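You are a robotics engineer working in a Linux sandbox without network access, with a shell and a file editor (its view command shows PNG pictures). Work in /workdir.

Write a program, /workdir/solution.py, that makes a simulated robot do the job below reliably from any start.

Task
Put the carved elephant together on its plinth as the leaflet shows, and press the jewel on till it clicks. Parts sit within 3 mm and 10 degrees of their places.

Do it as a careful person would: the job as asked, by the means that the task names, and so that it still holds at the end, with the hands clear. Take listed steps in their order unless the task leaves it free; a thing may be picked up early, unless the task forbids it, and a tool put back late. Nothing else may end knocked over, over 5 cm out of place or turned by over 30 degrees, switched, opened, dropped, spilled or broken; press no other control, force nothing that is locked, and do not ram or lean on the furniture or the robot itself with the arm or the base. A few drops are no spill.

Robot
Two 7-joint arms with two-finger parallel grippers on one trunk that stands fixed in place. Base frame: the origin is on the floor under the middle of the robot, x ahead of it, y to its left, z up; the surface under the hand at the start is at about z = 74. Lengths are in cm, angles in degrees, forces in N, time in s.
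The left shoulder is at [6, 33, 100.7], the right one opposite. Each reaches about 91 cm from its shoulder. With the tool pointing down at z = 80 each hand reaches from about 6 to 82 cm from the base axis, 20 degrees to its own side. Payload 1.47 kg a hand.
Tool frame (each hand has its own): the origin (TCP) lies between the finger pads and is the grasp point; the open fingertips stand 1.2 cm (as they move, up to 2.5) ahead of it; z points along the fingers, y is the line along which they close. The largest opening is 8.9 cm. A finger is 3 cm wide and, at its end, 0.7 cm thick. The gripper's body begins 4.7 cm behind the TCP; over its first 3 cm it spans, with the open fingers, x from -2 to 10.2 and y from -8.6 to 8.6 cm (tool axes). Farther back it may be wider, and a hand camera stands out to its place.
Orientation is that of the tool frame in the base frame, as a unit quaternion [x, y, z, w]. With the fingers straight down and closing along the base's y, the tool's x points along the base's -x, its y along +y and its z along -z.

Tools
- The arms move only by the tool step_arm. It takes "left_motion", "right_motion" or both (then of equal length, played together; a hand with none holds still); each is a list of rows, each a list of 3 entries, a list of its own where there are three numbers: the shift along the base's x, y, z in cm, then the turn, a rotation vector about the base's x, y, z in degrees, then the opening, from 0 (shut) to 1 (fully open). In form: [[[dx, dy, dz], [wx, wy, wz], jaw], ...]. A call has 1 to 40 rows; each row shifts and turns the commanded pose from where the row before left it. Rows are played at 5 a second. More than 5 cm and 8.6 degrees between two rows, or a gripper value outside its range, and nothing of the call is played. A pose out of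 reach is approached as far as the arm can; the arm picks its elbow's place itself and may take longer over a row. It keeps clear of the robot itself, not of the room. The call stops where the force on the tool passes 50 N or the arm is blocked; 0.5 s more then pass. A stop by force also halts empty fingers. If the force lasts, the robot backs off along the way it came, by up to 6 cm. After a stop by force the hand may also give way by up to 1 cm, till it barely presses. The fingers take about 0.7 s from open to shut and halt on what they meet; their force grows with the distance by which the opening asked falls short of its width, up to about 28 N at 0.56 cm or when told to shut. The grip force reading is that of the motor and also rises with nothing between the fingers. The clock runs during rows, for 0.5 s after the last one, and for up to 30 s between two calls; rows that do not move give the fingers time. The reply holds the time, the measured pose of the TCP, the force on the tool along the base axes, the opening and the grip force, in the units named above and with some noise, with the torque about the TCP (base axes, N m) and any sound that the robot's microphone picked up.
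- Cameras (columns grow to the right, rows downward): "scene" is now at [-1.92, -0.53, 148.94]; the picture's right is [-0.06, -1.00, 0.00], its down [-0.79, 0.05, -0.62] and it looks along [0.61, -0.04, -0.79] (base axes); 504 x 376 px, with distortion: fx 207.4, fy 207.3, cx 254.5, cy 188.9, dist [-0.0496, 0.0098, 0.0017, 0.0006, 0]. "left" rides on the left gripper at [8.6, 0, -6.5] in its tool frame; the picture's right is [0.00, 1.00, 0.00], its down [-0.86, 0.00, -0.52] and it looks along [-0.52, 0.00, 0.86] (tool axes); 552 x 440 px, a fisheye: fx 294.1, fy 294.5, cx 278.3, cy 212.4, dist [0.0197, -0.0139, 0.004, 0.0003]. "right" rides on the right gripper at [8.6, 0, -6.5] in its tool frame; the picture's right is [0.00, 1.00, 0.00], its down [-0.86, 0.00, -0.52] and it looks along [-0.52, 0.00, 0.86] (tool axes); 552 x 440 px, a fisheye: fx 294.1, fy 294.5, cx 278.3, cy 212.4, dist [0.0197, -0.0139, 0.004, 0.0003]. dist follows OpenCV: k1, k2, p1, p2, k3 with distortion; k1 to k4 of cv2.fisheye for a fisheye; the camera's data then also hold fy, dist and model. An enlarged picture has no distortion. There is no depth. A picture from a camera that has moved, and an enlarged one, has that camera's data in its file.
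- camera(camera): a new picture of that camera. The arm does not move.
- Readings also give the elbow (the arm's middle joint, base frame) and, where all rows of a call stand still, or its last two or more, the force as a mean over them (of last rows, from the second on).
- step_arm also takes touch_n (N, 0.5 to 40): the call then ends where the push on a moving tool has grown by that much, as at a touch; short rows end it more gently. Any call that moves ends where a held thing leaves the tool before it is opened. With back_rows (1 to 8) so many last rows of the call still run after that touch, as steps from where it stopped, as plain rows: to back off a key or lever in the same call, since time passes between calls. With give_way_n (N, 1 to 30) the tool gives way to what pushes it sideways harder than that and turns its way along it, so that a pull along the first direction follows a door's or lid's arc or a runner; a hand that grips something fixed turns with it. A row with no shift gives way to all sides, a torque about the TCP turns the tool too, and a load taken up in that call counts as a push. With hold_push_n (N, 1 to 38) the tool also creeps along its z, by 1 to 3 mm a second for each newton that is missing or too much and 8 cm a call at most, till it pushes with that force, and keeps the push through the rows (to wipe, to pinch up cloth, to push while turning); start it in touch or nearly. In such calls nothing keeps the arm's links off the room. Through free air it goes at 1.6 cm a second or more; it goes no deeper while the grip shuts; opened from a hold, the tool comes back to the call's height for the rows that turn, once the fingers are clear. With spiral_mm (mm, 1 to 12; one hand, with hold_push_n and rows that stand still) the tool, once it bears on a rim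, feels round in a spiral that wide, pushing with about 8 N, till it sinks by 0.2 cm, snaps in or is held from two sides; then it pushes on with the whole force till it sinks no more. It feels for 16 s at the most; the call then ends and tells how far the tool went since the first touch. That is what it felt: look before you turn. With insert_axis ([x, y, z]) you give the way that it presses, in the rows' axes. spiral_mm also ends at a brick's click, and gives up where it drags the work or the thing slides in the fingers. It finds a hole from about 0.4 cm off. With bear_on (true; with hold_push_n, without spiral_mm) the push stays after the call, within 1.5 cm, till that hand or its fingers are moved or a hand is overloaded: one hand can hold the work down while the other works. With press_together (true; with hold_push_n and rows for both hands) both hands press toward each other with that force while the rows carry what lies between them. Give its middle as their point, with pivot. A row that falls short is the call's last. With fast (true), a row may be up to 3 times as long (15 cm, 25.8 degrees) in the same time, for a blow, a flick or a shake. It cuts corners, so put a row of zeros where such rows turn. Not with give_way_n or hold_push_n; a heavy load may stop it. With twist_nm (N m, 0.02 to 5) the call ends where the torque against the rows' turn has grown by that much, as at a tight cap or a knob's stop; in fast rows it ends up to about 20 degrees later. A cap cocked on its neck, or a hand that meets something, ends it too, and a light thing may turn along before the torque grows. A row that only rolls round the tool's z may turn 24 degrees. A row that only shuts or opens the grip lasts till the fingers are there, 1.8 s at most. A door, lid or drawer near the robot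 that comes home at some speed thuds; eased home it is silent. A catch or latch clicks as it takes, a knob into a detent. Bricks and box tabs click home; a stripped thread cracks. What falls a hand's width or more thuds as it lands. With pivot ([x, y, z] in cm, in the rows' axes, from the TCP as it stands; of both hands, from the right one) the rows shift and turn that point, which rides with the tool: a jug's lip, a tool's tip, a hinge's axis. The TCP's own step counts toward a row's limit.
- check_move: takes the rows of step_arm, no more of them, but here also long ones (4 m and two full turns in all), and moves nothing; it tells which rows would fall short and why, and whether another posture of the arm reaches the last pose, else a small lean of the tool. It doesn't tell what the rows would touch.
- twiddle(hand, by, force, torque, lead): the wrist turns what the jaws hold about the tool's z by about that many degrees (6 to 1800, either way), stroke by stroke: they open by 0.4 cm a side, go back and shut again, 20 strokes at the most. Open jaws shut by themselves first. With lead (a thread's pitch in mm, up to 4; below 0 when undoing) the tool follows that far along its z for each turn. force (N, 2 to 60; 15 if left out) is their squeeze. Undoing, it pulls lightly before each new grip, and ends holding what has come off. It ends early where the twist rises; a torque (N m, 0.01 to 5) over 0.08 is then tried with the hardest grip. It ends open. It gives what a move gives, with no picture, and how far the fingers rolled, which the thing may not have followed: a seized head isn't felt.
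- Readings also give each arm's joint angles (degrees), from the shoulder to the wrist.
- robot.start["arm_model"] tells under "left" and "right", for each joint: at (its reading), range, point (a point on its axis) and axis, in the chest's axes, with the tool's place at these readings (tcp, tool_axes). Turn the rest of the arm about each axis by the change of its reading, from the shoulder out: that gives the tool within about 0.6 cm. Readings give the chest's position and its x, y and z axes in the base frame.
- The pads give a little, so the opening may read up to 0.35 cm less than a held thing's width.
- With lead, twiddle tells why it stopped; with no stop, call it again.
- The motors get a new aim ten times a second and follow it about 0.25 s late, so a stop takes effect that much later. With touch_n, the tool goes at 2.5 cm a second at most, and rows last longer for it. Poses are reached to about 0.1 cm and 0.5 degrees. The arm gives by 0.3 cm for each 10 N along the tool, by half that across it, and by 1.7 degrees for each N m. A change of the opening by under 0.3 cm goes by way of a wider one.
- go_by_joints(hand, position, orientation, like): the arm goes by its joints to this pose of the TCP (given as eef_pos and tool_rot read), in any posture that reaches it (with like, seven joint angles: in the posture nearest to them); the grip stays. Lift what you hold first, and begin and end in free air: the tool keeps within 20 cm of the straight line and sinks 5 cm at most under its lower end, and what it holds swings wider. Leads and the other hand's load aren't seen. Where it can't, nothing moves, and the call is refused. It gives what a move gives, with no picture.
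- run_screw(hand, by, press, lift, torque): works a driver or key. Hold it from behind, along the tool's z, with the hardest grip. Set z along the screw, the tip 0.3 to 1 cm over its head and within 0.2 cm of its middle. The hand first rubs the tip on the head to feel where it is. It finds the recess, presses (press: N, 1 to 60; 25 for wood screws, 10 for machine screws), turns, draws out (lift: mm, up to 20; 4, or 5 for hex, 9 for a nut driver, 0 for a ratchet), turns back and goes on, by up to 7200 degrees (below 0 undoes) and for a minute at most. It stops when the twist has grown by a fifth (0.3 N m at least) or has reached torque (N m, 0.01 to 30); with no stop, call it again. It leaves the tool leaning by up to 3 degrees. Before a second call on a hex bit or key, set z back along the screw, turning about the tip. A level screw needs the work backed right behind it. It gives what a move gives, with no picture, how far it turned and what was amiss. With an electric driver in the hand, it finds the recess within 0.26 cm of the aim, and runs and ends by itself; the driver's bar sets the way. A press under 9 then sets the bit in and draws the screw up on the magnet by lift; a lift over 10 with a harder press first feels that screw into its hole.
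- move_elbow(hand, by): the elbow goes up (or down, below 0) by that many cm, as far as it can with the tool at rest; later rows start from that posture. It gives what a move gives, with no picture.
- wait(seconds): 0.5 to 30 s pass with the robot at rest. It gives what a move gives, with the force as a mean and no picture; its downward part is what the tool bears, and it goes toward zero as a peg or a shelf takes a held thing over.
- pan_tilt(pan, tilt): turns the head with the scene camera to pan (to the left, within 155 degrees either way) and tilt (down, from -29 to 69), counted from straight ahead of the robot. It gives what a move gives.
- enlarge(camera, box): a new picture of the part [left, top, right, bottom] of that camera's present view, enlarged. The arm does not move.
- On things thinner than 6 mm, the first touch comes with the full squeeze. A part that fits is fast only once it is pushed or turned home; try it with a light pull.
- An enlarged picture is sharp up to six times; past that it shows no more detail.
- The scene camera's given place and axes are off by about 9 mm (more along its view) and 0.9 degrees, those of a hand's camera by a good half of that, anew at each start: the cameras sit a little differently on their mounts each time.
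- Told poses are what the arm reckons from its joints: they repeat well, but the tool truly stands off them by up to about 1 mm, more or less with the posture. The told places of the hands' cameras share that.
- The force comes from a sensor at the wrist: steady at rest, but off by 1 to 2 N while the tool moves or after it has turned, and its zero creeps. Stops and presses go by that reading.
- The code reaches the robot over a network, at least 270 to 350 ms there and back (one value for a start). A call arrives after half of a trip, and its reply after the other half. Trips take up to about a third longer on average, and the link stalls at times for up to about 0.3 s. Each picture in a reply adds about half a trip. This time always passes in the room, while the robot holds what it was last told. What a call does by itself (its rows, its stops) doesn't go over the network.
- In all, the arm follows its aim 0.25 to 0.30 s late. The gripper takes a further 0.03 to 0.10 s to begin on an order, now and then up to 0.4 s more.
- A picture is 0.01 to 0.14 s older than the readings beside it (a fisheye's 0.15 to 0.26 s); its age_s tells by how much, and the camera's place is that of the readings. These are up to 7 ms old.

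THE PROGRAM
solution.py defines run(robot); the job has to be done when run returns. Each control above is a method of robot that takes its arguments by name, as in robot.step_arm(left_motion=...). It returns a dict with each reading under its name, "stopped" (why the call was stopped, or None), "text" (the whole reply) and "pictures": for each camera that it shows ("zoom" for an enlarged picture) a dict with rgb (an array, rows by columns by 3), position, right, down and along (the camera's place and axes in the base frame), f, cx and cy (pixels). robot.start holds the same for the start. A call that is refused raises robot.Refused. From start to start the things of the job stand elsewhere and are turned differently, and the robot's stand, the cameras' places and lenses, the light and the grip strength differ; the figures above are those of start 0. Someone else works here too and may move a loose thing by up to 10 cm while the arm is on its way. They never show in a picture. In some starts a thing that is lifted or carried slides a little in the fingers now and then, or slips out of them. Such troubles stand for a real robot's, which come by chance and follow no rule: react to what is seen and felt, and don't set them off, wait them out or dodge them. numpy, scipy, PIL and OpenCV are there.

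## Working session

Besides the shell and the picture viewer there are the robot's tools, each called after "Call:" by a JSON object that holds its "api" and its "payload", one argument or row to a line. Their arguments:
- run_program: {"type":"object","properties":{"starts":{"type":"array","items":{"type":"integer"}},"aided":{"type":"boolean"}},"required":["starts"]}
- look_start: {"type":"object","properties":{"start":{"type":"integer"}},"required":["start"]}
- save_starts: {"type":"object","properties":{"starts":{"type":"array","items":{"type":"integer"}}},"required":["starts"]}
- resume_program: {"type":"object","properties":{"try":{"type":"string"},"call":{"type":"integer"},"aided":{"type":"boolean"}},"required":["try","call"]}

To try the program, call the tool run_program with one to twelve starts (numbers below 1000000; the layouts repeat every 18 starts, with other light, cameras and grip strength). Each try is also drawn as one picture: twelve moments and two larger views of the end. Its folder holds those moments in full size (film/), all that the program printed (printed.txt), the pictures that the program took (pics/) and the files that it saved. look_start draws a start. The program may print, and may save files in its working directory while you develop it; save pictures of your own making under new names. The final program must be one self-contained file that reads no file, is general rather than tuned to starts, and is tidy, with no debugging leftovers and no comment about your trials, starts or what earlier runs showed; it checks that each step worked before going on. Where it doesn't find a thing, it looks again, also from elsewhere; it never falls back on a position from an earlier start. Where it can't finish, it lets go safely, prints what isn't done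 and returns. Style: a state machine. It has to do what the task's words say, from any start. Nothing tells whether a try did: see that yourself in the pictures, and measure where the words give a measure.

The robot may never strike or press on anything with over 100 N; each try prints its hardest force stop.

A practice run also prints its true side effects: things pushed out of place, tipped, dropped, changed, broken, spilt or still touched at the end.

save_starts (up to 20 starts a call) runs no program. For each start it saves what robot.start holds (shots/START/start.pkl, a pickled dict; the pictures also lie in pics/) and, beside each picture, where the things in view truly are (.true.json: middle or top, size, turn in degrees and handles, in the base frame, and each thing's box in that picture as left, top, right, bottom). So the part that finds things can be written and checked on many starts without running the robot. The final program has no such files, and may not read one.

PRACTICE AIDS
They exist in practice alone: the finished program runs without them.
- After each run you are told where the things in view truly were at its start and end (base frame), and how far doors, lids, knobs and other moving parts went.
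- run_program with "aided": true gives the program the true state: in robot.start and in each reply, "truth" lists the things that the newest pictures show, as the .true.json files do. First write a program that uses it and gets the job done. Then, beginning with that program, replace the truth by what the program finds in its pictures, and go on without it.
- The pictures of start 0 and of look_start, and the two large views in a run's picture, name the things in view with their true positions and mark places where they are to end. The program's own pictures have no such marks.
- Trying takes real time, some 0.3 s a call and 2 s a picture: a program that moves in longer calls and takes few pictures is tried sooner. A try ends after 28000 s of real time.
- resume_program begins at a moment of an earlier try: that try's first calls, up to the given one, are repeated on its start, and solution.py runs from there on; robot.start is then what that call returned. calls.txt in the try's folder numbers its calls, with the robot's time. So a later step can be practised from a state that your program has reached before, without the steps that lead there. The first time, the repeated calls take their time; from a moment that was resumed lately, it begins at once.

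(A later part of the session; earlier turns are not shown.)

Call:
{"api": "run_program", "payload": {
  "starts": [245,8,1,9,3,5],
  "aided": true
}}

```text
start 245: the program ran to its end; ended at 15 s after 11 calls; force stops 0; side effects: none; picture: runs/041_start245/film.png
truly, at the start (base frame, cm): oval plinth middle [61.2, -16.7, 74.9], turned -173.0 degrees; elephant leg middle [55.4, 25.2, 77.2], turned 171.0 degrees; elephant leg middle [64.2, 27.4, 77.2], turned -164.0 degrees; elephant leg middle [48.4, -6.3, 77.2], turned 108.0 degrees; elephant leg middle [63.6, -2.2, 77.2], turned 16.0 degrees; elephant body middle [41.7, 18.3, 77.9], turned 145.0 degrees; elephant head middle [65.7, -35.0, 77.0], turned -82.0 degrees; elephant ear middle [54.0, -37.3, 78.1], turned 90.0 degrees; elephant ear middle [54.0, -43.9, 78.1], turned 90.0 degrees; elephant tail middle [59.9, -29.6, 74.5], turned 92.0 degrees; wooden tusk middle [72.0, -48.0, 75.7], turned -73.0 degrees; wooden tusk middle [76.8, -46.6, 75.7], turned -73.0 degrees; saddle middle [53.6, 6.1, 76.2], turned 9.0 degrees; lotus cup middle [38.1, -24.6, 75.5], turned -148.0 degrees; flame jewel middle [38.8, 6.1, 75.7], turned 106.0 degrees; ear holder middle [53.9, -43.9, 76.6], turned -90.0 degrees
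truly, at the end (base frame, cm): oval plinth middle [61.2, -16.7, 74.9], turned -173.0 degrees; elephant leg middle [55.4, 25.2, 77.2], turned 171.0 degrees; elephant leg middle [64.2, 27.4, 77.2], turned -164.0 degrees; elephant leg middle [48.4, -6.3, 77.2], turned 108.0 degrees; elephant leg middle [63.6, -2.2, 77.2], turned 16.0 degrees; elephant body middle [41.7, 18.3, 77.9], turned 145.0 degrees; elephant head middle [65.7, -35.0, 77.0], turned -82.0 degrees; elephant ear middle [54.0, -37.3, 78.1], turned 90.0 degrees; elephant ear middle [54.0, -43.9, 78.1], turned 90.0 degrees; elephant tail middle [59.9, -29.6, 74.5], turned 92.0 degrees; wooden tusk middle [72.0, -48.0, 75.7], turned -73.0 degrees; wooden tusk middle [76.8, -46.6, 75.7], turned -73.0 degrees; saddle middle [53.6, 6.1, 76.2], turned 9.0 degrees; lotus cup middle [38.1, -24.6, 75.5], turned -148.0 degrees; flame jewel middle [38.8, 6.1, 75.7], turned 106.0 degrees

start 8: the program ran to its end; ended at 16 s after 11 calls; force stops 0; side effects: none; picture: runs/041_start8/film.png
truly, at the start (base frame, cm): oval plinth middle [51.1, 0.3, 74.9], turned -71.0 degrees; elephant leg middle [40.7, 18.1, 77.2], turned 21.0 degrees; elephant leg middle [31.0, -2.2, 77.2], turned -161.0 degrees; elephant leg middle [67.8, 29.1, 77.2], turned -9.0 degrees; elephant leg middle [39.9, -6.9, 77.2], turned -28.0 degrees; elephant body middle [36.2, 30.8, 77.9], turned 160.0 degrees; elephant head middle [62.0, -21.5, 77.0], turned -92.0 degrees; elephant ear middle [40.4, -16.2, 78.1], turned 86.0 degrees; elephant ear middle [39.9, -22.8, 78.1], turned 86.0 degrees; elephant tail middle [30.4, -37.2, 74.5], turned -66.0 degrees; wooden tusk middle [50.2, -40.3, 75.7], turned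 -101.0 degrees; wooden tusk middle [55.1, -41.2, 75.7], turned -101.0 degrees; saddle middle [36.7, 4.8, 76.2], turned -124.0 degrees; lotus cup middle [62.8, 0.4, 75.5], turned -166.0 degrees; flame jewel middle [53.9, -13.4, 75.7], turned -25.0 degrees; ear holder middle [39.9, -22.8, 76.6], turned -94.0 degrees
truly, at the end (base frame, cm): oval plinth middle [51.1, 0.3, 74.9], turned -71.0 degrees; elephant leg middle [40.7, 18.1, 77.2], turned 21.0 degrees; elephant leg middle [31.0, -2.2, 77.2], turned -161.0 degrees; elephant leg middle [67.8, 29.1, 77.2], turned -9.0 degrees; elephant leg middle [39.9, -6.9, 77.2], turned -28.0 degrees; elephant body middle [36.2, 30.8, 77.9], turned 160.0 degrees; elephant head middle [62.0, -21.5, 77.0], turned -92.0 degrees; elephant ear middle [40.4, -16.2, 78.1], turned 86.0 degrees; elephant ear middle [39.9, -22.8, 78.1], turned 86.0 degrees; elephant tail middle [30.4, -37.2, 74.5], turned -66.0 degrees; wooden tusk middle [50.2, -40.3, 75.7], turned -101.0 degrees; wooden tusk middle [55.1, -41.2, 75.7], turned -101.0 degrees; saddle middle [36.7, 4.8, 76.2], turned -124.0 degrees; lotus cup middle [62.8, 0.4, 75.5], turned -166.0 degrees; flame jewel middle [53.9, -13.4, 75.7], turned -25.0 degrees; ear holder middle [39.9, -22.8, 76.6], turned -94.0 degrees

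start 1: the program ran to its end; ended at 16 s after 11 calls; force stops 0; side effects: none; picture: runs/041_start1/film.png
truly, at the start (base frame, cm): oval plinth middle [65.5, -5.4, 74.9], turned 179.0 degrees; elephant leg middle [57.3, 17.0, 77.2], turned -148.0 degrees; elephant leg middle [60.5, 11.0, 77.2], turned 15.0 degrees; elephant leg middle [79.2, 27.2, 77.2], turned -46.0 degrees; elephant leg middle [41.8, -8.5, 77.2], turned 78.0 degrees; elephant body middle [51.9, 30.5, 77.9], turned 93.0 degrees; elephant head middle [67.8, -18.0, 77.0], turned -82.0 degrees; elephant ear middle [49.7, -19.6, 78.1], turned 122.0 degrees; elephant ear middle [53.3, -25.2, 78.1], turned 122.0 degrees; elephant tail middle [85.7, -39.0, 74.5], turned 45.0 degrees; wooden tusk middle [65.9, -41.4, 75.7], turned -102.0 degrees; wooden tusk middle [70.8, -42.4, 75.7], turned -102.0 degrees; saddle middle [42.8, -0.5, 76.2], turned -119.0 degrees; lotus cup middle [49.2, 11.4, 75.5], turned 28.0 degrees; flame jewel middle [51.5, -4.1, 75.7], turned -93.0 degrees; ear holder middle [53.2, -25.2, 76.6], turned -58.0 degrees
truly, at the end (base frame, cm): oval plinth middle [65.5, -5.4, 74.9], turned 179.0 degrees; elephant leg middle [57.3, 17.0, 77.2], turned -148.0 degrees; elephant leg middle [60.5, 11.0, 77.2], turned 15.0 degrees; elephant leg middle [79.2, 27.2, 77.2], turned -46.0 degrees; elephant leg middle [41.8, -8.5, 77.2], turned 78.0 degrees; elephant body middle [51.9, 30.5, 77.9], turned 93.0 degrees; elephant head middle [67.8, -18.0, 77.0], turned -82.0 degrees; elephant ear middle [49.7, -19.6, 78.1], turned 122.0 degrees; elephant ear middle [53.3, -25.2, 78.1], turned 122.0 degrees; elephant tail middle [85.7, -39.0, 74.5], turned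 45.0 degrees; wooden tusk middle [65.9, -41.4, 75.7], turned -102.0 degrees; wooden tusk middle [70.8, -42.4, 75.7], turned -102.0 degrees; saddle middle [42.8, -0.5, 76.2], turned -119.0 degrees; lotus cup middle [49.2, 11.4, 75.5], turned 28.0 degrees; flame jewel middle [51.5, -4.1, 75.7], turned -93.0 degrees; ear holder middle [53.2, -25.2, 76.6], turned -58.0 degrees

start 9: the program ran to its end; ended at 15 s after 11 calls; force stops 0; side effects: none; picture: runs/041_start9/film.png
truly, at the start (base frame, cm): oval plinth middle [49.9, -8.8, 74.9], turned -99.0 degrees; elephant leg middle [51.3, 12.2, 77.2], turned -169.0 degrees; elephant leg middle [53.7, 26.6, 77.2], turned 14.0 degrees; elephant leg middle [73.2, 11.3, 77.2], turned -171.0 degrees; elephant leg middle [60.5, -9.2, 77.2], turned 107.0 degrees; elephant body middle [35.7, 15.0, 77.9], turned 119.0 degrees; elephant head middle [52.6, -30.1, 77.0], turned -85.0 degrees; elephant ear middle [40.5, -32.0, 78.1], turned 74.0 degrees; elephant ear middle [38.7, -38.3, 78.1], turned 74.0 degrees; elephant tail middle [34.0, -43.9, 75.2], turned -44.0 degrees; wooden tusk middle [54.6, -51.5, 75.7], turned -77.0 degrees; wooden tusk middle [59.5, -50.4, 75.7], turned -77.0 degrees; saddle middle [35.6, -20.8, 76.2], turned 12.0 degrees; lotus cup middle [34.3, -6.5, 75.5], turned 59.0 degrees; flame jewel middle [40.9, -1.1, 75.7], turned -179.0 degrees; ear holder middle [38.7, -38.3, 76.6], turned -106.0 degrees
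truly, at the end (base frame, cm): oval plinth middle [49.9, -8.8, 74.9], turned -99.0 degrees; elephant leg middle [51.3, 12.2, 77.2], turned -169.0 degrees; elephant leg middle [53.7, 26.6, 77.2], turned 14.0 degrees; elephant leg middle [73.2, 11.3, 77.2], turned -171.0 degrees; elephant leg middle [60.5, -9.2, 77.2], turned 107.0 degrees; elephant body middle [35.7, 15.0, 77.9], turned 119.0 degrees; elephant head middle [52.6, -30.1, 77.0], turned -85.0 degrees; elephant ear middle [40.5, -32.0, 78.1], turned 74.0 degrees; elephant ear middle [38.7, -38.3, 78.1], turned 74.0 degrees; elephant tail middle [34.0, -43.9, 75.2], turned -44.0 degrees; wooden tusk middle [54.6, -51.5, 75.7], turned -77.0 degrees; wooden tusk middle [59.5, -50.4, 75.7], turned -77.0 degrees; saddle middle [35.6, -20.8, 76.2], turned 12.0 degrees; lotus cup middle [34.3, -6.5, 75.5], turned 59.0 degrees; flame jewel middle [40.9, -1.1, 75.7], turned -179.0 degrees; ear holder middle [38.7, -38.3, 76.6], turned -106.0 degrees

start 3: the program ran to its end; ended at 15 s after 11 calls; force stops 0; side effects: none; picture: runs/041_start3/film.png
truly, at the start (base frame, cm): oval plinth middle [66.9, -4.1, 74.9], turned 61.0 degrees; elephant leg middle [82.0, 28.9, 77.2], turned 116.0 degrees; elephant leg middle [52.8, 7.2, 77.2], turned -172.0 degrees; elephant leg middle [84.5, 34.1, 77.2], turned 136.0 degrees; elephant leg middle [42.3, -4.8, 77.2], turned 158.0 degrees; elephant body middle [46.5, 18.9, 77.9], turned -14.0 degrees; elephant head middle [66.4, -26.0, 77.0], turned -129.0 degrees; elephant ear middle [44.8, -23.7, 78.1], turned 112.0 degrees; elephant ear middle [47.2, -29.8, 78.1], turned 112.0 degrees; elephant tail middle [59.7, -46.6, 74.5],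 turned 69.0 degrees; wooden tusk middle [76.0, -34.9, 75.7], turned -105.0 degrees; wooden tusk middle [80.8, -36.2, 75.7], turned -105.0 degrees; saddle middle [60.4, 23.0, 76.2], turned 145.0 degrees; lotus cup middle [61.3, 10.9, 75.5], turned 143.0 degrees; flame jewel middle [50.6, -10.1, 75.7], turned 94.0 degrees; ear holder middle [47.2, -29.8, 76.6], turned -68.0 degrees
truly, at the end (base frame, cm): oval plinth middle [66.9, -4.1, 74.9], turned 61.0 degrees; elephant leg middle [82.0, 28.9, 77.2], turned 116.0 degrees; elephant leg middle [52.8, 7.2, 77.2], turned -172.0 degrees; elephant leg middle [84.5, 34.1, 77.2], turned 136.0 degrees; elephant leg middle [42.3, -4.8, 77.2], turned 158.0 degrees; elephant body middle [46.5, 18.9, 77.9], turned -14.0 degrees; elephant head middle [66.4, -26.0, 77.0], turned -129.0 degrees; elephant ear middle [44.8, -23.7, 78.1], turned 112.0 degrees; elephant ear middle [47.2, -29.8, 78.1], turned 112.0 degrees; elephant tail middle [59.7, -46.6, 74.5], turned 69.0 degrees; wooden tusk middle [76.0, -34.9, 75.7], turned -105.0 degrees; wooden tusk middle [80.8, -36.2, 75.7], turned -105.0 degrees; saddle middle [60.4, 23.0, 76.2], turned 145.0 degrees; lotus cup middle [61.3, 10.9, 75.5], turned 143.0 degrees; flame jewel middle [50.6, -10.1, 75.7], turned 94.0 degrees; ear holder middle [47.2, -29.8, 76.6], turned -68.0 degrees

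start 5: the program ran to its end; ended at 17 s after 11 calls; force stops 0; side effects: none; picture: runs/041_start5/film.png
truly, at the start (base frame, cm): oval plinth middle [69.3, -18.6, 74.9], turned 21.0 degrees; elephant leg middle [61.7, -5.5, 77.2], turned -121.0 degrees; elephant leg middle [61.3, 9.1, 77.2], turned -151.0 degrees; elephant leg middle [68.8, -3.7, 77.2], turned 40.0 degrees; elephant leg middle [87.5, 14.7, 77.2], turned 39.0 degrees; elephant body middle [52.3, -3.6, 77.9], turned -85.0 degrees; elephant head middle [74.5, -35.9, 77.0], turned -112.0 degrees; elephant ear middle [61.3, -35.7, 78.1], turned 94.0 degrees; elephant ear middle [61.7, -42.3, 78.1], turned 94.0 degrees; elephant tail middle [62.7, -27.1, 74.5], turned 137.0 degrees; wooden tusk middle [76.2, -47.0, 75.7], turned -99.0 degrees; wooden tusk middle [81.2, -47.7, 75.7], turned -99.0 degrees; saddle middle [61.1, 19.0, 76.2], turned -92.0 degrees; lotus cup middle [47.4, -37.2, 75.5], turned -120.0 degrees; flame jewel middle [69.5, -51.4, 75.7], turned 50.0 degrees; ear holder middle [61.6, -42.3, 76.6], turned -86.0 degrees
truly, at the end (base frame, cm): oval plinth middle [69.3, -18.6, 74.9], turned 21.0 degrees; elephant leg middle [61.7, -5.5, 77.2], turned -121.0 degrees; elephant leg middle [61.3, 9.1, 77.2], turned -151.0 degrees; elephant leg middle [68.8, -3.7, 77.2], turned 40.0 degrees; elephant leg middle [87.5, 14.7, 77.2], turned 39.0 degrees; elephant body middle [52.3, -3.6, 77.9], turned -85.0 degrees; elephant head middle [74.5, -35.9, 77.0], turned -112.0 degrees; elephant ear middle [61.3, -35.7, 78.1], turned 94.0 degrees; elephant ear middle [61.7, -42.3, 78.1], turned 94.0 degrees; elephant tail middle [62.7, -27.1, 74.5], turned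 137.0 degrees; wooden tusk middle [76.2, -47.0, 75.7], turned -99.0 degrees; wooden tusk middle [81.2, -47.7, 75.7], turned -99.0 degrees; saddle middle [61.1, 19.0, 76.2], turned -92.0 degrees; lotus cup middle [47.4, -37.2, 75.5], turned -120.0 degrees; flame jewel middle [69.5, -51.4, 75.7], turned 50.0 degrees
```

```bash
cd /workdir; for d in runs/041_*; do echo $d; grep -E "go_b|!!" $d/log.txt | cut -c1-130; done; cp -r src v/src_041; cat src/*.py > solution.py; python3 -m py_compile solution.py; rm -rf __pycache__; tail -5 solution.py; grep -nE "open\(|truth|pickle|imwrite|time\." solution.py; sed -n 1,40p solution.py
```

```text
runs/041_start1
   1    4.0     go_b l [ 41.15  25.07 115.87] F [-0.8, 1.7, -0.4] w 8.89 q [-40 -27  37 104  16  98  -1] dq 2 
   2    5.4     go_b r [ 38.07 -12.63  93.25] F [-0.3, -0.6, 0.0] w 8.89 q [  40   -8   -5  130   -5   67 -163] dq 0 
   3    9.7     go_b r [ 41.13 -25.11 115.88] F [1.2, 1.3, 1.2] w 8.89 q [-40 -26  37 104  16  98  -1] dq 2 
runs/041_start245
   1    3.8     go_b l [ 41.17  25.13 115.87] F [-0.1, 0.2, -1.9] w 8.88 q [-40 -27  37 104  16  98  -1] dq 2 
   2    5.2     go_b r [ 52.35 -18.09 110.33] F [-0.7, 1.2, -0.2] w 8.88 q [ 113  -24  -75   98  -33   86 -158] dq 2 
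   3    9.3     go_b r [ 41.16 -25.05 115.88] F [1.0, -2.8, -0.7] w 8.88 q [-40 -26  37 104  16  98  -1] dq 2 
runs/041_start3
   1    3.9     go_b l [ 41.15  25.08 115.87] F [-0.4, 0.1, 0.3] w 8.89 q [-40 -26  37 104  16  98  -1] dq 2 
   2    5.1     go_b r [ 49.72 -23.03  96.14] F [-0.8, 0.2, 0.2] w 8.89 q [-80 -24  84 117  24  71 165] dq 0 
   3    9.3     go_b r [ 41.13 -25.08 115.85] F [-8.5, 0.5, 2.2] w 8.89 q [-39 -26  36 104  15  98   0] dq 1 
runs/041_start5
   1    4.0     go_b l [ 41.12  25.06 115.92] F [-0.4, -0.3, 0.5] w 8.88 q [-39 -26  37 104  16  98  -1] dq 1 
   2    6.0     go_b r [ 37.52 -17.49 102.78] F [0.2, 0.2, 0.3] w 8.88 q [  73  -27  -32  128  -24   82 -150] dq 1 
   3   10.8     go_b r [ 41.08 -25.04 115.9 ] F [-1.3, -0.6, -0.3] w 8.88 q [-40 -27  37 104  16  98  -1] dq 2 
runs/041_start8
   1    3.8     go_b l [ 41.1   25.11 115.87] F [-2.0, 1.4, -0.1] w 8.89 q [-40 -27  37 104  16  98  -1] dq 2 
   2    5.2     go_b r [ 44.82 -13.01  94.75] F [-1.3, -0.3, -0.7] w 8.89 q [  56    1  -26  118   -6   69 -168] dq 2 
   3    9.5     go_b r [ 41.14 -25.08 115.86] F [4.4, 1.7, 7.5] w 8.89 q [-40 -27  37 104  16  98  -1] dq 2 
runs/041_start9
   1    3.7     go_b l [ 41.15  25.05 115.86] F [0.7, -0.8, -0.8] w 8.88 q [-39 -26  37 104  16  98  -1] dq 1 
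   2    5.0     go_b r [ 45.81 -28.83 103.4 ] F [-0.2, 0.2, -0.2] w 8.88 q [-57 -33  56 122  16  75 152] dq 0 
   3    9.0     go_b r [ 41.15 -25.08 115.92] F [0.3, 1.0, 0.0] w 8.88 q [-39 -26  37 104  16  98  -1] dq 1 
        return State.DONE


def run(robot):
    Job(robot).run()
"""Puts the carved elephant together on its plinth.

Every part has a small solid model.  Models are matched to the edges in the
pictures to tell where a part lies, how it sits in the fingers and whether it
is seated.  The same models give collision-free grasps, views and ways.  One
hand works while the other watches.  The state machine is at the end.

Units: cm, degrees, N.  A pose is a 4 x 4 matrix.
"""
import itertools
import re
from collections import Counter
from contextlib import suppress
from dataclasses import dataclass, replace
from enum import Enum, auto
from functools import cache, cached_property
from operator import itemgetter
from typing import NamedTuple

import cv2
import numpy as np
from scipy.sparse.csgraph import dijkstra
from scipy.spatial import ConvexHull
from scipy.spatial.distance import cdist
from scipy.spatial.transform import Rotation

# ---------------------------------------------------------------- geometry

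X, Y, Z = np.eye(3)
SIDES = (1, -1)
NO_BALLS = np.zeros((0, 4))
by_score = itemgetter(0)


def length(v):
    return np.sqrt(np.einsum("...i,...i", v, v))


def unit(v):
    v = np.asarray(v, float)
```

Call:
{"api": "run_program", "payload": {
  "starts": [261,262,263,264,265,266,267,268]
}}

```text
start 261: the program ran to its end; ended at 1635 s after 907 calls; force stops 0; side effects: none; picture: runs/042_start261/film.png
truly, at the start (base frame, cm): oval plinth middle [49.9, -8.8, 74.9], turned -99.0 degrees; elephant leg middle [51.3, 12.2, 77.2], turned -169.0 degrees; elephant leg middle [53.7, 26.6, 77.2], turned 14.0 degrees; elephant leg middle [73.2, 11.3, 77.2], turned -171.0 degrees; elephant leg middle [60.5, -9.2, 77.2], turned 107.0 degrees; elephant body middle [35.7, 15.0, 77.9], turned 119.0 degrees; elephant head middle [52.6, -30.1, 77.0], turned -85.0 degrees; elephant ear middle [40.5, -32.0, 78.1], turned 74.0 degrees; elephant ear middle [38.7, -38.3, 78.1], turned 74.0 degrees; elephant tail middle [34.0, -43.9, 75.2], turned -44.0 degrees; wooden tusk middle [54.6, -51.5, 75.7], turned -77.0 degrees; wooden tusk middle [59.5, -50.4, 75.7], turned -77.0 degrees; saddle middle [35.6, -20.8, 76.2], turned 12.0 degrees; lotus cup middle [34.3, -6.5, 75.5], turned 59.0 degrees; flame jewel middle [40.9, -1.1, 75.7], turned -179.0 degrees; ear holder middle [38.7, -38.3, 76.6], turned -106.0 degrees
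truly, at the end (base frame, cm): oval plinth middle [49.9, -8.8, 74.9], turned -99.0 degrees; elephant leg middle [51.0, -12.0, 78.0], turned -161.0 degrees; elephant leg middle [48.0, -11.6, 78.0], turned 110.0 degrees; elephant leg middle [48.9, -5.7, 78.0], turned -73.0 degrees; elephant leg middle [51.8, -6.1, 78.0], turned -80.0 degrees; elephant body middle [50.2, -7.0, 84.3], turned 82.0 degrees; elephant head middle [51.3, 1.0, 85.6], turned 82.0 degrees; elephant ear middle [53.4, -1.7, 85.8], turned -99.0 degrees; elephant ear middle [48.5, -0.9, 85.8], turned 82.0 degrees; elephant tail middle [49.1, -14.1, 84.2], turned 82.0 degrees; wooden tusk middle [49.0, 3.2, 83.6], turned -159.0 degrees; wooden tusk middle [54.1, 2.4, 83.6], turned 141.0 degrees; saddle middle [49.9, -8.9, 85.1], turned 82.0 degrees; lotus cup middle [49.8, -8.9, 88.8], turned 81.0 degrees; flame jewel middle [49.8, -8.9, 91.1], turned 22.0 degrees; ear holder middle [38.6, -38.4, 76.6], turned -106.0 degrees
cup: its square hole is not in line with the peg; turning it on by a petal
cup: its square hole is not in line with the peg; turning it on by a petal
The elephant is together and the jewel has clicked.

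start 262: the program ran to its end; ended at 1739 s after 904 calls; force stops 0; side effects: none; picture: runs/042_start262/film.png
truly, at the start (base frame, cm): oval plinth middle [68.1, -1.1, 74.9], turned 96.0 degrees; elephant leg middle [83.8, 24.6, 77.2], turned 174.0 degrees; elephant leg middle [43.4, -1.0, 77.2], turned 162.0 degrees; elephant leg middle [72.8, 25.4, 75.2], turned -89.0 degrees; elephant leg middle [72.4, 17.3, 77.2], turned 70.0 degrees; elephant body middle [53.6, 31.5, 77.9], turned 69.0 degrees; elephant head middle [70.0, -18.2, 77.0], turned -64.0 degrees; elephant ear middle [55.6, -18.6, 78.1], turned 104.0 degrees; elephant ear middle [57.1, -25.0, 78.1], turned 104.0 degrees; elephant tail middle [63.9, -32.3, 75.1], turned -12.0 degrees; wooden tusk middle [79.7, -36.7, 75.7], turned -67.0 degrees; wooden tusk middle [84.3, -34.8, 75.7], turned -67.0 degrees; saddle middle [46.4, 13.8, 76.2], turned 68.0 degrees; lotus cup middle [54.5, 4.2, 75.5], turned -125.0 degrees; flame jewel middle [45.1, -29.5, 75.7], turned 133.0 degrees; leg holder middle [64.7, 23.7, 75.0], turned -87.0 degrees
truly, at the end (base frame, cm): oval plinth middle [68.1, -1.1, 74.9], turned 96.0 degrees; elephant leg middle [66.2, 1.6, 78.0], turned 164.0 degrees; elephant leg middle [69.9, -4.0, 78.0], turned 32.0 degrees; elephant leg middle [69.2, 2.0, 78.0], turned 11.0 degrees; elephant leg middle [66.9, -4.3, 78.0], turned 106.0 degrees; elephant body middle [67.8, 0.7, 84.3], turned 97.0 degrees; elephant head middle [66.8, 8.7, 85.6], turned 100.0 degrees; elephant ear middle [64.8, 5.9, 85.8], turned 101.0 degrees; elephant ear middle [69.6, 6.9, 85.8], turned -80.0 degrees; elephant tail middle [68.6, -6.5, 84.2], turned 97.0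 degrees; wooden tusk middle [63.9, 10.1, 83.6], turned 39.0 degrees; wooden tusk middle [69.0, 10.9, 83.6], turned -20.0 degrees; saddle middle [68.0, -1.2, 85.1], turned 97.0 degrees; lotus cup middle [68.0, -1.2, 88.8], turned -83.0 degrees; flame jewel middle [68.0, -1.2, 91.1], turned -116.0 degrees; ear holder middle [57.1, -25.0, 76.6], turned -76.0 degrees
right tusk: the fingers did not get hold of the tusk
The elephant is together and the jewel has clicked.

start 263: the program ran to its end; ended at 2332 s after 1064 calls; force stops 0; side effects: elephant leg on the floor; picture: runs/042_start263/film.png
truly, at the start (base frame, cm): oval plinth middle [61.2, -16.7, 74.9], turned -173.0 degrees; elephant leg middle [55.4, 25.2, 77.2], turned 171.0 degrees; elephant leg middle [64.2, 27.4, 77.2], turned -164.0 degrees; elephant leg middle [48.4, -6.3, 77.2], turned 108.0 degrees; elephant leg middle [63.6, -2.2, 77.2], turned 16.0 degrees; elephant body middle [41.7, 18.3, 77.9], turned 145.0 degrees; elephant head middle [65.7, -35.0, 77.0], turned -82.0 degrees; elephant ear middle [54.0, -37.3, 78.1], turned 90.0 degrees; elephant ear middle [54.0, -43.9, 78.1], turned 90.0 degrees; elephant tail middle [59.9, -29.6, 74.5], turned 92.0 degrees; wooden tusk middle [72.0, -48.1, 75.7], turned -73.0 degrees; wooden tusk middle [76.8, -46.6, 75.7], turned -73.0 degrees; saddle middle [53.6, 6.1, 76.2], turned 9.0 degrees; lotus cup middle [38.1, -24.6, 75.5], turned -148.0 degrees; flame jewel middle [38.8, 6.1, 75.7], turned 106.0 degrees; leg holder middle [64.0, 13.0, 75.0], turned -90.0 degrees
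truly, at the end (base frame, cm): oval plinth middle [61.2, -16.7, 74.9], turned -173.0 degrees; elephant leg middle [64.0, -14.9, 78.0], turned -122.0 degrees; elephant leg middle [70.2, 37.0, 1.2], turned -5.0 degrees; elephant leg middle [64.3, -17.8, 78.0], turned -25.0 degrees; elephant leg middle [58.5, -18.6, 78.0], turned 128.0 degrees; elephant body middle [41.7, 18.3, 77.9], turned 145.0 degrees; elephant head middle [65.7, -35.0, 77.0], turned -82.0 degrees; elephant ear middle [54.0, -37.3, 78.1], turned 90.0 degrees; elephant ear middle [54.0, -43.9, 78.1], turned 90.0 degrees; elephant tail middle [59.9, -29.6, 74.5], turned 92.0 degrees; wooden tusk middle [72.0, -48.1, 75.7], turned -73.0 degrees; wooden tusk middle [76.8, -46.6, 75.7], turned -73.0 degrees; saddle middle [53.6, 6.1, 76.2], turned 9.0 degrees; lotus cup middle [38.1, -24.6, 75.5], turned -148.0 degrees; flame jewel middle [38.8, 6.1, 75.7], turned 106.0 degrees
leg 4: the leg slipped out of the fingers
leg 4: the part is not in sight
leg 4: the part is not in sight
leg 4: the part is not in sight
leg 4: the part is not in sight
leg 4: the part is not in sight
leg 4: the part is not where it was
leg 4: the part is not in sight
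leg 4: the part is not in sight
leg 4: the part is not in sight
leg 4: the part is not in sight
leg 4: the part is not in sight
leg 4: the part is not in sight
leg 4: the part is not in sight
leg 4: the part is not in sight
leg 4: the part is not in sight
Not done: leg 4, body, saddle, head, left tusk, right tusk, left ear, right ear, tail, cup, jewel

start 264: the program ran to its end; ended at 1697 s after 921 calls; force stops 0; side effects: none; picture: runs/042_start264/film.png
truly, at the start (base frame, cm): oval plinth middle [51.1, -2.2, 74.9], turned -86.0 degrees; elephant leg middle [52.8, 22.0, 77.2], turned 33.0 degrees; elephant leg middle [62.3, 6.8, 77.2], turned 5.0 degrees; elephant leg middle [62.2, -5.0, 77.2], turned -92.0 degrees; elephant leg middle [37.0, 0.7, 77.2], turned 18.0 degrees; elephant body middle [59.2, 38.0, 77.9], turned -177.0 degrees; elephant head middle [58.7, -23.1, 77.0], turned -77.0 degrees; elephant ear middle [44.7, -21.2, 78.1], turned 66.0 degrees; elephant ear middle [42.0, -27.2, 78.1], turned 66.0 degrees; elephant tail middle [54.4, -18.2, 74.5], turned -33.0 degrees; wooden tusk middle [69.3, -34.8, 75.7], turned -115.0 degrees; wooden tusk middle [73.8, -37.0, 75.7], turned -115.0 degrees; saddle middle [33.7, 7.9, 76.2], turned 125.0 degrees; lotus cup middle [43.2, 24.6, 75.5], turned 37.0 degrees; flame jewel middle [65.2, -23.2, 75.7], turned 128.0 degrees; ear holder middle [42.0, -27.2, 76.6], turned -114.0 degrees
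truly, at the end (base frame, cm): oval plinth middle [51.1, -2.2, 74.9], turned -86.0 degrees; elephant leg middle [49.8, -5.3, 78.0], turned 37.0 degrees; elephant leg middle [49.4, 0.7, 78.0], turned 68.0 degrees; elephant leg middle [52.4, 0.9, 78.0], turned -89.0 degrees; elephant leg middle [52.9, -5.1, 78.0], turned 22.0 degrees; elephant body middle [51.1, -0.3, 84.3], turned 94.0 degrees; elephant head middle [50.5, 7.8, 85.6], turned 94.0 degrees; elephant ear middle [53.1, 5.6, 85.8], turned -87.0 degrees; elephant ear middle [48.2, 5.3, 85.8], turned 94.0 degrees; elephant tail middle [51.5, -7.5, 84.2], turned 94.0 degrees; wooden tusk middle [47.8, 9.4, 83.6], turned -147.0 degrees; wooden tusk middle [52.9, 9.7, 83.6], turned -27.0 degrees; saddle middle [51.2, -2.2, 85.1], turned 94.0 degrees; lotus cup middle [51.2, -2.2, 88.8], turned -86.0 degrees; flame jewel middle [51.2, -2.2, 91.1], turned -123.0 degrees; ear holder middle [42.0, -27.2, 76.6], turned -114.0 degrees
cup: its square hole is not in line with the peg; turning it on by a petal
cup: its square hole is not in line with the peg; turning it on by a petal
jewel: the part is not where it was
The elephant is together and the jewel has clicked.

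start 265: the program ran to its end; ended at 1508 s after 815 calls; force stops 0; side effects: none; picture: runs/042_start265/film.png
truly, at the start (base frame, cm): oval plinth middle [51.3, -4.9, 74.9], turned -2.0 degrees; elephant leg middle [79.7, 27.9, 77.2], turned 1.0 degrees; elephant leg middle [64.3, -3.3, 77.2], turned 22.0 degrees; elephant leg middle [58.2, 5.7, 77.2], turned 35.0 degrees; elephant leg middle [38.9, 8.1, 77.2], turned -124.0 degrees; elephant body middle [46.0, 27.2, 77.9], turned -14.0 degrees; elephant head middle [62.5, -18.6, 77.0], turned -97.0 degrees; elephant ear middle [38.8, -16.9, 78.1], turned 104.0 degrees; elephant ear middle [40.4, -23.3, 78.1], turned 104.0 degrees; elephant tail middle [58.4, -11.7, 74.5], turned -109.0 degrees; wooden tusk middle [65.1, -39.0, 75.7], turned -52.0 degrees; wooden tusk middle [69.1, -35.9, 75.7], turned -52.0 degrees; saddle middle [36.1, -2.5, 76.2], turned 169.0 degrees; lotus cup middle [52.2, 17.6, 75.5], turned -99.0 degrees; flame jewel middle [48.7, 11.9, 75.7], turned -168.0 degrees; ear holder middle [40.3, -23.3, 76.6], turned -76.0 degrees
truly, at the end (base frame, cm): oval plinth middle [51.3, -4.9, 74.9], turned -2.0 degrees; elephant leg middle [48.4, -3.3, 78.0], turned 90.0 degrees; elephant leg middle [48.2, -6.3, 78.0], turned 140.0 degrees; elephant leg middle [54.4, -3.5, 78.0], turned 123.0 degrees; elephant leg middle [54.2, -6.5, 78.0], turned 114.0 degrees; elephant body middle [49.4, -4.8, 84.3], turned 177.0 degrees; elephant head middle [41.3, -4.4, 85.6], turned 176.0 degrees; elephant ear middle [43.5, -7.0, 85.8], turned 177.0 degrees; elephant ear middle [43.8, -2.1, 85.8], turned -4.0 degrees; elephant tail middle [56.6, -5.2, 84.2], turned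 177.0 degrees; wooden tusk middle [39.3, -6.8, 83.6], turned -66.0 degrees; wooden tusk middle [39.7, -1.7, 83.6], turned 57.0 degrees; saddle middle [51.3, -4.9, 85.1], turned -3.0 degrees; lotus cup middle [51.3, -4.9, 88.8], turned -93.0 degrees; flame jewel middle [51.3, -4.9, 91.1], turned 174.0 degrees; ear holder middle [40.4, -23.3, 76.6], turned -76.0 degrees
The elephant is together and the jewel has clicked.

start 266: the program ran to its end; ended at 1727 s after 888 calls; force stops 0; side effects: none; picture: runs/042_start266/film.png
truly, at the start (base frame, cm): oval plinth middle [63.4, -6.6, 74.9], turned -91.0 degrees; elephant leg middle [70.1, 6.3, 77.2], turned 93.0 degrees; elephant leg middle [39.7, 5.9, 77.2], turned -80.0 degrees; elephant leg middle [64.4, 8.1, 77.2], turned -172.0 degrees; elephant leg middle [75.6, 29.5, 77.2], turned 28.0 degrees; elephant body middle [51.2, 32.7, 77.9], turned -153.0 degrees; elephant head middle [66.2, -26.4, 77.0], turned -116.0 degrees; elephant ear middle [51.5, -21.7, 78.1], turned 105.0 degrees; elephant ear middle [53.2, -28.0, 78.1], turned 105.0 degrees; elephant tail middle [66.2, -47.9, 74.5], turned -135.0 degrees; wooden tusk middle [74.3, -38.5, 75.7], turned -89.0 degrees; wooden tusk middle [79.2, -38.3, 75.7], turned -89.0 degrees; saddle middle [52.8, 20.6, 76.2], turned -142.0 degrees; lotus cup middle [48.2, 7.1, 75.5], turned 121.0 degrees; flame jewel middle [42.7, -19.1, 75.7], turned -137.0 degrees; ear holder middle [53.2, -28.1, 76.6], turned -75.0 degrees
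truly, at the end (base frame, cm): oval plinth middle [63.4, -6.6, 74.9], turned -91.0 degrees; elephant leg middle [64.9, -3.7, 78.0], turned 47.0 degrees; elephant leg middle [64.8, -9.7, 78.0], turned -66.0 degrees; elephant leg middle [61.8, -9.6, 78.0], turned -173.0 degrees; elephant leg middle [61.9, -3.6, 78.0], turned -3.0 degrees; elephant body middle [63.4, -4.8, 84.3], turned 89.0 degrees; elephant head middle [63.4, 3.3, 85.6], turned 90.0 degrees; elephant ear middle [61.0, 1.0, 85.8], turned 91.0 degrees; elephant ear middle [65.9, 1.0, 85.8], turned -91.0 degrees; elephant tail middle [63.2, -11.9, 84.2], turned 89.0 degrees; wooden tusk middle [60.9, 5.1, 83.6], turned -150.0 degrees; wooden tusk middle [66.0, 5.1, 83.6], turned -34.0 degrees; saddle middle [63.3, -6.7, 85.1], turned 89.0 degrees; lotus cup middle [63.3, -6.6, 88.8], turned 179.0 degrees; flame jewel middle [63.3, -6.6, 91.1], turned 178.0 degrees; ear holder middle [53.2, -28.0, 76.6], turned -75.0 degrees
saddle: the part is not where it was
tail: the fingers slid off the part
The elephant is together and the jewel has clicked.

start 267: the program ran to its end; ended at 1509 s after 851 calls; force stops 0; side effects: none; picture: runs/042_start267/film.png
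truly, at the start (base frame, cm): oval plinth middle [70.4, -10.8, 74.9], turned -36.0 degrees; elephant leg middle [55.0, 10.4, 77.2], turned 114.0 degrees; elephant leg middle [49.8, 20.2, 77.2], turned -65.0 degrees; elephant leg middle [54.5, -11.8, 77.2], turned -33.0 degrees; elephant leg middle [64.7, 1.8, 77.2], turned 77.0 degrees; elephant body middle [62.1, 15.7, 78.0], turned -89.0 degrees; elephant head middle [77.3, -27.1, 77.0], turned -92.0 degrees; elephant ear middle [61.0, -32.5, 78.1], turned 103.0 degrees; elephant ear middle [62.5, -38.9, 78.1], turned 103.0 degrees; elephant tail middle [53.1, -27.9, 74.5], turned -143.0 degrees; wooden tusk middle [83.7, -38.2, 75.7], turned -75.0 degrees; wooden tusk middle [88.5, -36.9, 75.7], turned -75.0 degrees; saddle middle [49.2, -0.9, 76.2], turned -129.0 degrees; lotus cup middle [49.2, 12.7, 75.5], turned -18.0 degrees; flame jewel middle [54.6, -21.1, 75.7], turned -76.0 degrees; ear holder middle [62.4, -38.9, 76.6], turned -77.0 degrees
truly, at the end (base frame, cm): oval plinth middle [70.4, -10.9, 74.9], turned -36.0 degrees; elephant leg middle [68.8, -7.9, 78.0], turned -162.0 degrees; elephant leg middle [73.7, -11.5, 78.0], turned 39.0 degrees; elephant leg middle [71.9, -13.9, 78.0], turned 6.0 degrees; elephant leg middle [67.0, -10.3, 78.0], turned 41.0 degrees; elephant body middle [68.8, -9.8, 84.3], turned 143.0 degrees; elephant head middle [62.3, -4.9, 85.6], turned 143.0 degrees; elephant ear middle [62.7, -8.3, 85.8], turned 143.0 degrees; elephant ear middle [65.7, -4.4, 85.8], turned -37.0 degrees; elephant tail middle [74.6, -14.1, 84.2], turned 143.0 degrees; wooden tusk middle [59.3, -5.9, 83.6], turned 84.0 degrees; wooden tusk middle [62.4, -1.8, 83.6], turned 23.0 degrees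; saddle middle [70.3, -10.9, 85.1], turned 144.0 degrees; lotus cup middle [70.4, -10.9, 88.8], turned 53.0 degrees; flame jewel middle [70.4, -10.9, 91.1], turned 111.0 degrees
cup: its square hole is not in line with the peg; turning it on by a petal
cup: its square hole is not in line with the peg; turning it on by a petal
The elephant is together and the jewel has clicked.

start 268: the program ran to its end; ended at 1666 s after 941 calls; force stops 0; side effects: none; picture: runs/042_start268/film.png
truly, at the start (base frame, cm): oval plinth middle [53.6, 1.1, 74.9], turned -130.0 degrees; elephant leg middle [61.7, 14.2, 77.2], turned -98.0 degrees; elephant leg middle [87.5, 26.1, 77.2], turned -102.0 degrees; elephant leg middle [41.5, 21.9, 77.2], turned 150.0 degrees; elephant leg middle [61.4, 30.5, 77.2], turned -50.0 degrees; elephant body middle [53.8, 31.7, 77.9], turned 95.0 degrees; elephant head middle [67.8, -24.5, 77.0], turned -72.0 degrees; elephant ear middle [58.8, -24.4, 78.1], turned 90.0 degrees; elephant ear middle [58.8, -31.0, 78.1], turned 90.0 degrees; elephant tail middle [43.9, -40.6, 74.5], turned -42.0 degrees; wooden tusk middle [74.6, -36.3, 75.7], turned -80.0 degrees; wooden tusk middle [79.5, -35.5, 75.7], turned -80.0 degrees; saddle middle [54.9, 17.7, 76.2], turned -156.0 degrees; lotus cup middle [47.4, -13.4, 75.5], turned 23.0 degrees; flame jewel middle [53.1, -13.7, 75.7], turned -1.0 degrees; ear holder middle [58.7, -31.0, 76.6], turned -90.0 degrees
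truly, at the end (base frame, cm): oval plinth middle [53.7, 1.1, 74.9], turned -130.0 degrees; elephant leg middle [54.5, 4.4, 78.0], turned 9.0 degrees; elephant leg middle [50.6, -0.1, 78.0], turned -117.0 degrees; elephant leg middle [56.8, 2.4, 78.0], turned 46.0 degrees; elephant leg middle [52.9, -2.1, 78.0], turned 163.0 degrees; elephant body middle [52.5, -0.3, 84.3], turned -132.0 degrees; elephant head middle [46.9, -6.2, 85.6], turned -136.0 degrees; elephant ear middle [46.9, -2.9, 85.8], turned 44.0 degrees; elephant ear middle [50.3, -6.4, 85.8], turned -135.0 degrees; elephant tail middle [57.2, 5.0, 84.2], turned -132.0 degrees; wooden tusk middle [47.4, -9.4, 83.6], turned -16.0 degrees; wooden tusk middle [43.8, -5.6, 83.6], turned 106.0 degrees; saddle middle [53.7, 1.1, 85.1], turned -132.0 degrees; lotus cup middle [53.7, 1.2, 88.8], turned 138.0 degrees; flame jewel middle [53.7, 1.2, 91.1], turned -44.0 degrees; ear holder middle [58.7, -31.0, 76.6], turned -90.0 degrees
left tusk: the head is not where it was
tail: the tail slipped out of the fingers
cup: its square hole is not in line with the peg; turning it on by a petal
The elephant is together and the jewel has clicked.
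```

```bash
cd /workdir; ls runs/042_start263 runs/042_start263/film; ls runs/042_start263/pics | wc -l; awk '{printf "%s:%s:%s  ", $1,$2,substr($4,1,4)}' runs/042_start263/calls.txt | cut -c2200-4600; sed -n 236,242p runs/042_start263/calls.txt
```

```text
runs/042_start263:
calls.txt
film
film.png
pics
printed.txt
solution.py

runs/042_start263/film:
00_0s.png
01_59s.png
02_139s.png
03_282s.png
04_388s.png
05_538s.png
06_834s.png
07_1149s.png
08_1495s.png
09_1755s.png
10_2064s.png
11_2332s.png
782
7.7:step  148:408.9:step  149:411.9:step  150:412.3:enla  151:412.9:enla  152:415.7:go_b  153:418.9:go_b  154:420.3:wait  155:420.8:enla  156:421.4:enla  157:422.0:enla  158:426.7:step  159:427.1:enla  160:427.7:enla  161:428.4:enla  162:433.0:go_b  163:434.5:wait  164:434.9:enla  165:437.5:step  166:442.2:step  167:442.6:enla  168:443.2:enla  169:443.8:enla  170:447.1:go_b  171:449.0:step  172:451.6:step  173:452.0:enla  174:452.6:enla  175:456.8:go_b  176:458.3:wait  177:458.7:enla  178:459.3:enla  179:460.0:enla  180:460.6:enla  181:461.3:enla  182:461.9:enla  183:463.0:enla  184:465.9:go_b  185:467.2:wait  186:467.7:enla  187:471.3:step  188:474.2:go_b  189:475.7:wait  190:476.0:enla  191:477.6:step  192:481.6:step  193:482.9:step  194:485.9:step  195:487.2:step  196:488.4:step  197:492.2:go_b  198:493.7:wait  199:494.1:enla  200:494.7:enla  201:495.3:enla  202:495.9:enla  203:496.5:enla  204:497.1:enla  205:507.6:go_b  206:509.1:wait  207:509.5:enla  208:515.1:go_b  209:517.3:go_b  210:518.7:wait  211:519.1:enla  212:523.1:go_b  213:524.5:wait  214:525.0:enla  215:529.2:go_b  216:531.4:go_b  217:532.8:wait  218:533.2:enla  219:538.3:go_b  220:540.4:go_b  221:541.9:wait  222:542.3:enla  223:547.4:go_b  224:549.3:go_b  225:550.8:wait  226:551.3:enla  227:555.8:go_b  228:558.1:go_b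  229:559.5:wait  230:560.0:enla  231:564.1:go_b  232:566.2:go_b  233:567.6:wait  234:568.1:enla  235:572.7:go_b  236:574.7:go_b  237:576.2:wait  238:576.6:enla  239:581.1:go_b  240:582.5:wait  241:583.0:enla  242:587.3:go_b  243:589.5:go_b  244:591.0:wait  245:591.4:enla  246:594.9:go_b  247:597.8:go_b  248:599.3:wait  249:599.7:enla  250:603.9:go_b  251:605.3:wait  252:605.7:enla  253:610.7:go_b  254:612.2:wait  255:612.6:enla  256:613.4:enla  257:613.9:enla  258:614.5:enla  259:615.1:enla  260:615.8:enla  261:626.8:go_b  262:628.2:wait  263:628.5:enla  264:634.8:go_b  265:637.0:go_b  266:638.4:wait  267:638.8:enla  268:642.8:go_b  269:644.2:wait  270:644.6:enla  271:649.7:go_b  272:651.8:go_b  273:653.1:wait  274:653.5:enla  275:659.0:go_b  276:662.1:go_b  277:663.5:wait  278:664.0:enla  279:668.8:go_b  280:671.0:go_b  281:672.4:wait  282:672.9:enla  283:677.6:go_b  284:680.7:go_b  285:682.1:wait  286:682.5:enla  287:687.9:go_b  288:690.3:go_b  289:691.7:wait  290:692.1:enla  291:697.1:go_b  292:699.1:go_b  293:700.5:wait  294:700.9:enla  295:705.5:go_b  296:706.9:wait  297:707
236 574.7 s go_by_joints
237 576.2 s wait
238 576.6 s enlarge
239 581.1 s go_by_joints
240 582.5 s wait
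241 583.0 s enlarge
242 587.3 s go_by_joints
```

View /workdir/runs/042_start263/film.png

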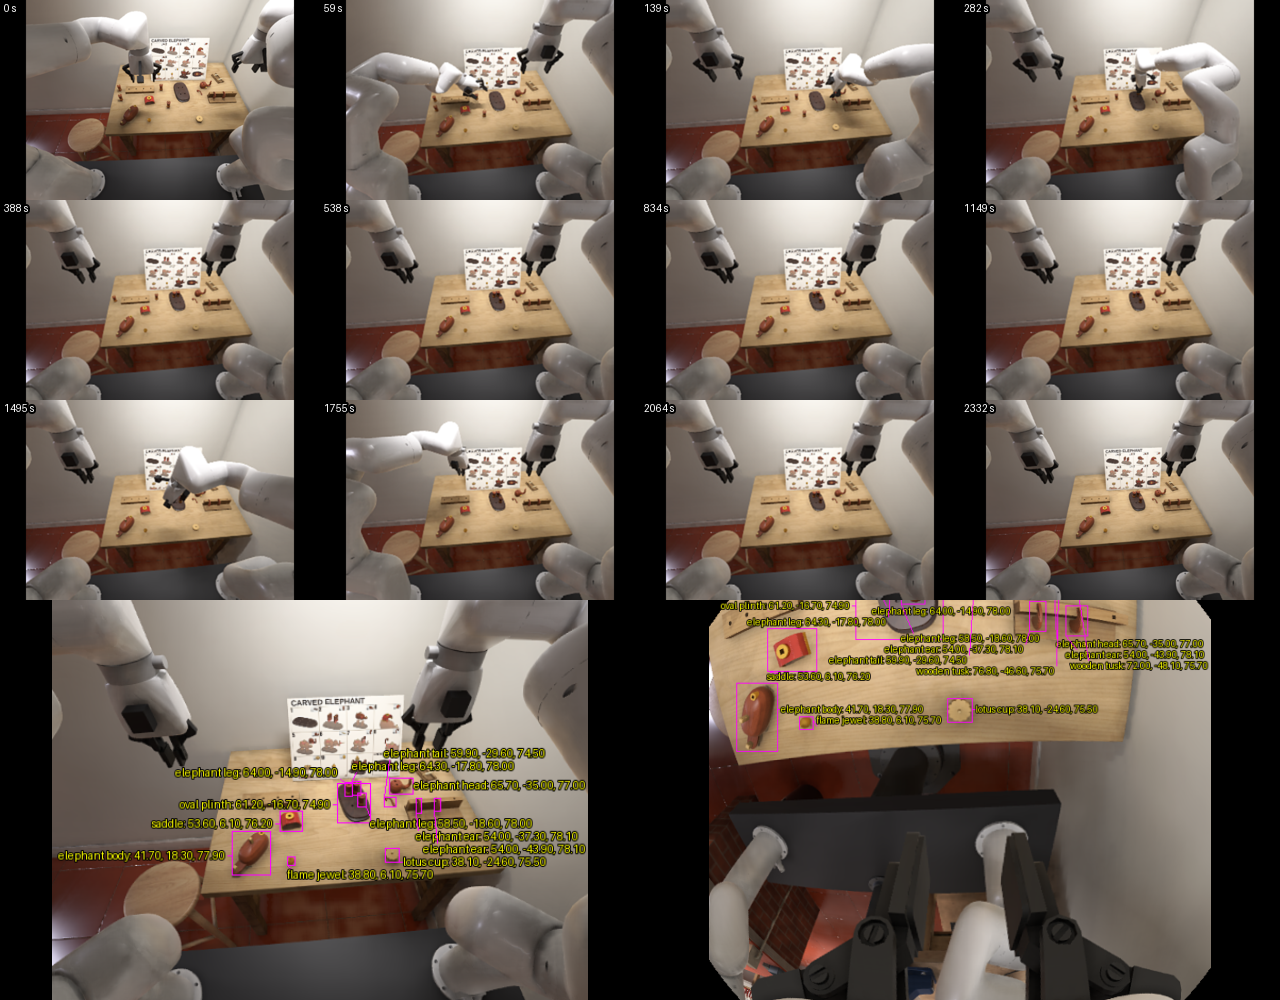

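```bash
cd /workdir; ls; ls runs | sed 's/_.*//' | uniq -c | tr '\n' ' '; echo; for r in $(ls -d runs/035_* runs/034_* runs/032_* 2>/dev/null | head -12); do echo $r; awk '/^ *[0-9]+ +[0-9.]+ [A-Z_]+ /{st=$3" "$4" "$5} /true-est/ && / head \[/{ if (match($0,/ head \[[^y]*yaw [-0-9.]+\/[-0-9]+/)) {s=substr($0,RSTART,RLENGTH); sub(/.*yaw /,"",s); split(s,a,"/"); if (a[2]!=last) printf "%s:%s | ", st, s; last=a[2]}}' $r/log.txt | sed 's/(real//g' | cut -c1-400; grep -m1 "cal table" $r/log.txt | grep -o "yaw.*"; done; grep -n "INSPECT right ear" -A8 $(ls -d runs/035_* | head -1)/log.txt | cut -c1-330 | head -14
```

```text
bang.sh
dev
lc.sh
lf.sh
lg.sh
mk.sh
pics
runs
sh.py
sh2.py
shots
solution.py
src
start0
tools
v
      1 002       1 003       1 004       1 005       1 006       1 007       8 008       1 009       2 010       1 011       1 012       1 013       1 014       1 015       1 016       1 017       6 018       6 019      12 020       8 021       1 022       1 023       1 024       8 025       1 026       3 027       8 028       1 029       1 030       8 031       1 032       8 033       8 034       8 035       1 036       8 037       8 038       8 039       6 041       8 042       1 dry 
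runs/032_start82
INSPECT jewel :98.0/97 | 
runs/034_start120
LOCATE head :-77.0/-77 | LOCATE head :-108.0/-63 | APPROACH head :-108.0/-108 | CARRY head :94.0/94 | INSPECT jewel :95.0/95 | 
yaw -86.0/94 tilt 0
runs/034_start121
LOCATE head :-97.0/-97 | LOCATE head :44.0/44 | HAND_OVER head :-82.0/-82 | HAND_OVER head :-77.0/-77 | HAND_OVER head :-101.0/-101 | ROUTE head :-101.0/-102 | HAND_OVER head :-76.0/-77 | ROUTE head :-76.0/-76 | ROUTE head :-76.0/-77 | LOCATE head :-81.0/-100 | APPROACH head :-81.0/-81 | HAND_OVER head :-39.0/-39 | ROUTE head :-39.0/-40 | HAND_OVER head :-76.0/-77 | ROUTE head :-76.0/-76 | LOCATE 
yaw -2.0/-2 tilt 0
runs/034_start122
LOCATE head :-116.0/-116 | LOCATE head :8.0/8 | REFUSED go_by_joints it:138.0/138 | CARRY head :87.0/87 | ALIGN head :89.0/89 | 
yaw -91.0/89 tilt 0
runs/034_start123
LOCATE head :-92.0/-93 | APPROACH head :-92.0/-92 | LOCATE head :60.0/60 | ROUTE head :60.0/61 | HAND_OVER head :100.0/99 | REFUSED go_by_joints it:96.0/96 | CARRY head :144.0/144 | 
yaw -36.0/144 tilt 0
runs/034_start124
LOCATE head :-72.0/-72 | LOCATE head :-44.0/-42 | APPROACH head :-44.0/-43 | ROUTE head :-43.0/-44 | REFUSED go_by_joints it:-130.0/-130 | 
yaw -130.0/50 tilt 0
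runs/034_start125
LOCATE head :-118.0/-118 | LOCATE head :20.0/17 | APPROACH head :20.0/18 | ROUTE head :21.0/16 | HAND_OVER head :-64.0/-64 | HAND_OVER head :-110.0/-110 | ROUTE head :-109.0/-109 | CARRY head :151.0/151 | 
yaw 151.0/151 tilt 0
runs/034_start126
LOCATE head :-102.0/-102 | LOCATE head :69.0/69 | HAND_OVER head :11.0/11 | CARRY head :179.0/179 | 
yaw -1.0/179 tilt 0
runs/034_start127
LOCATE head :-82.0/-82 | LOCATE head :0.0/-0 | ROUTE head :-2.0/-1 | ROUTE head :-2.0/-2 | CARRY head :178.0/178 | ALIGN head :179.0/179 | VERIFY head :178.0/178 | 
yaw 179.0/179 tilt 0
runs/035_start130
LOCATE head :-104.0/-104 | CARRY head :99.0/99 | 
yaw -81.0/99 tilt 0
runs/035_start131
LOCATE head :-112.0/-112 | CARRY head :-158.0/-158 | ALIGN head :-158.0/-159 | INSPECT head :-158.0/-158 | 
yaw 21.0/21 tilt 0
runs/035_start132
LOCATE head :-89.0/-89 | LOCATE head :-80.0/-80 | CARRY head :177.0/177 | INSPECT jewel :175.0/175 | 
yaw 177.0/-3 tilt 0
```

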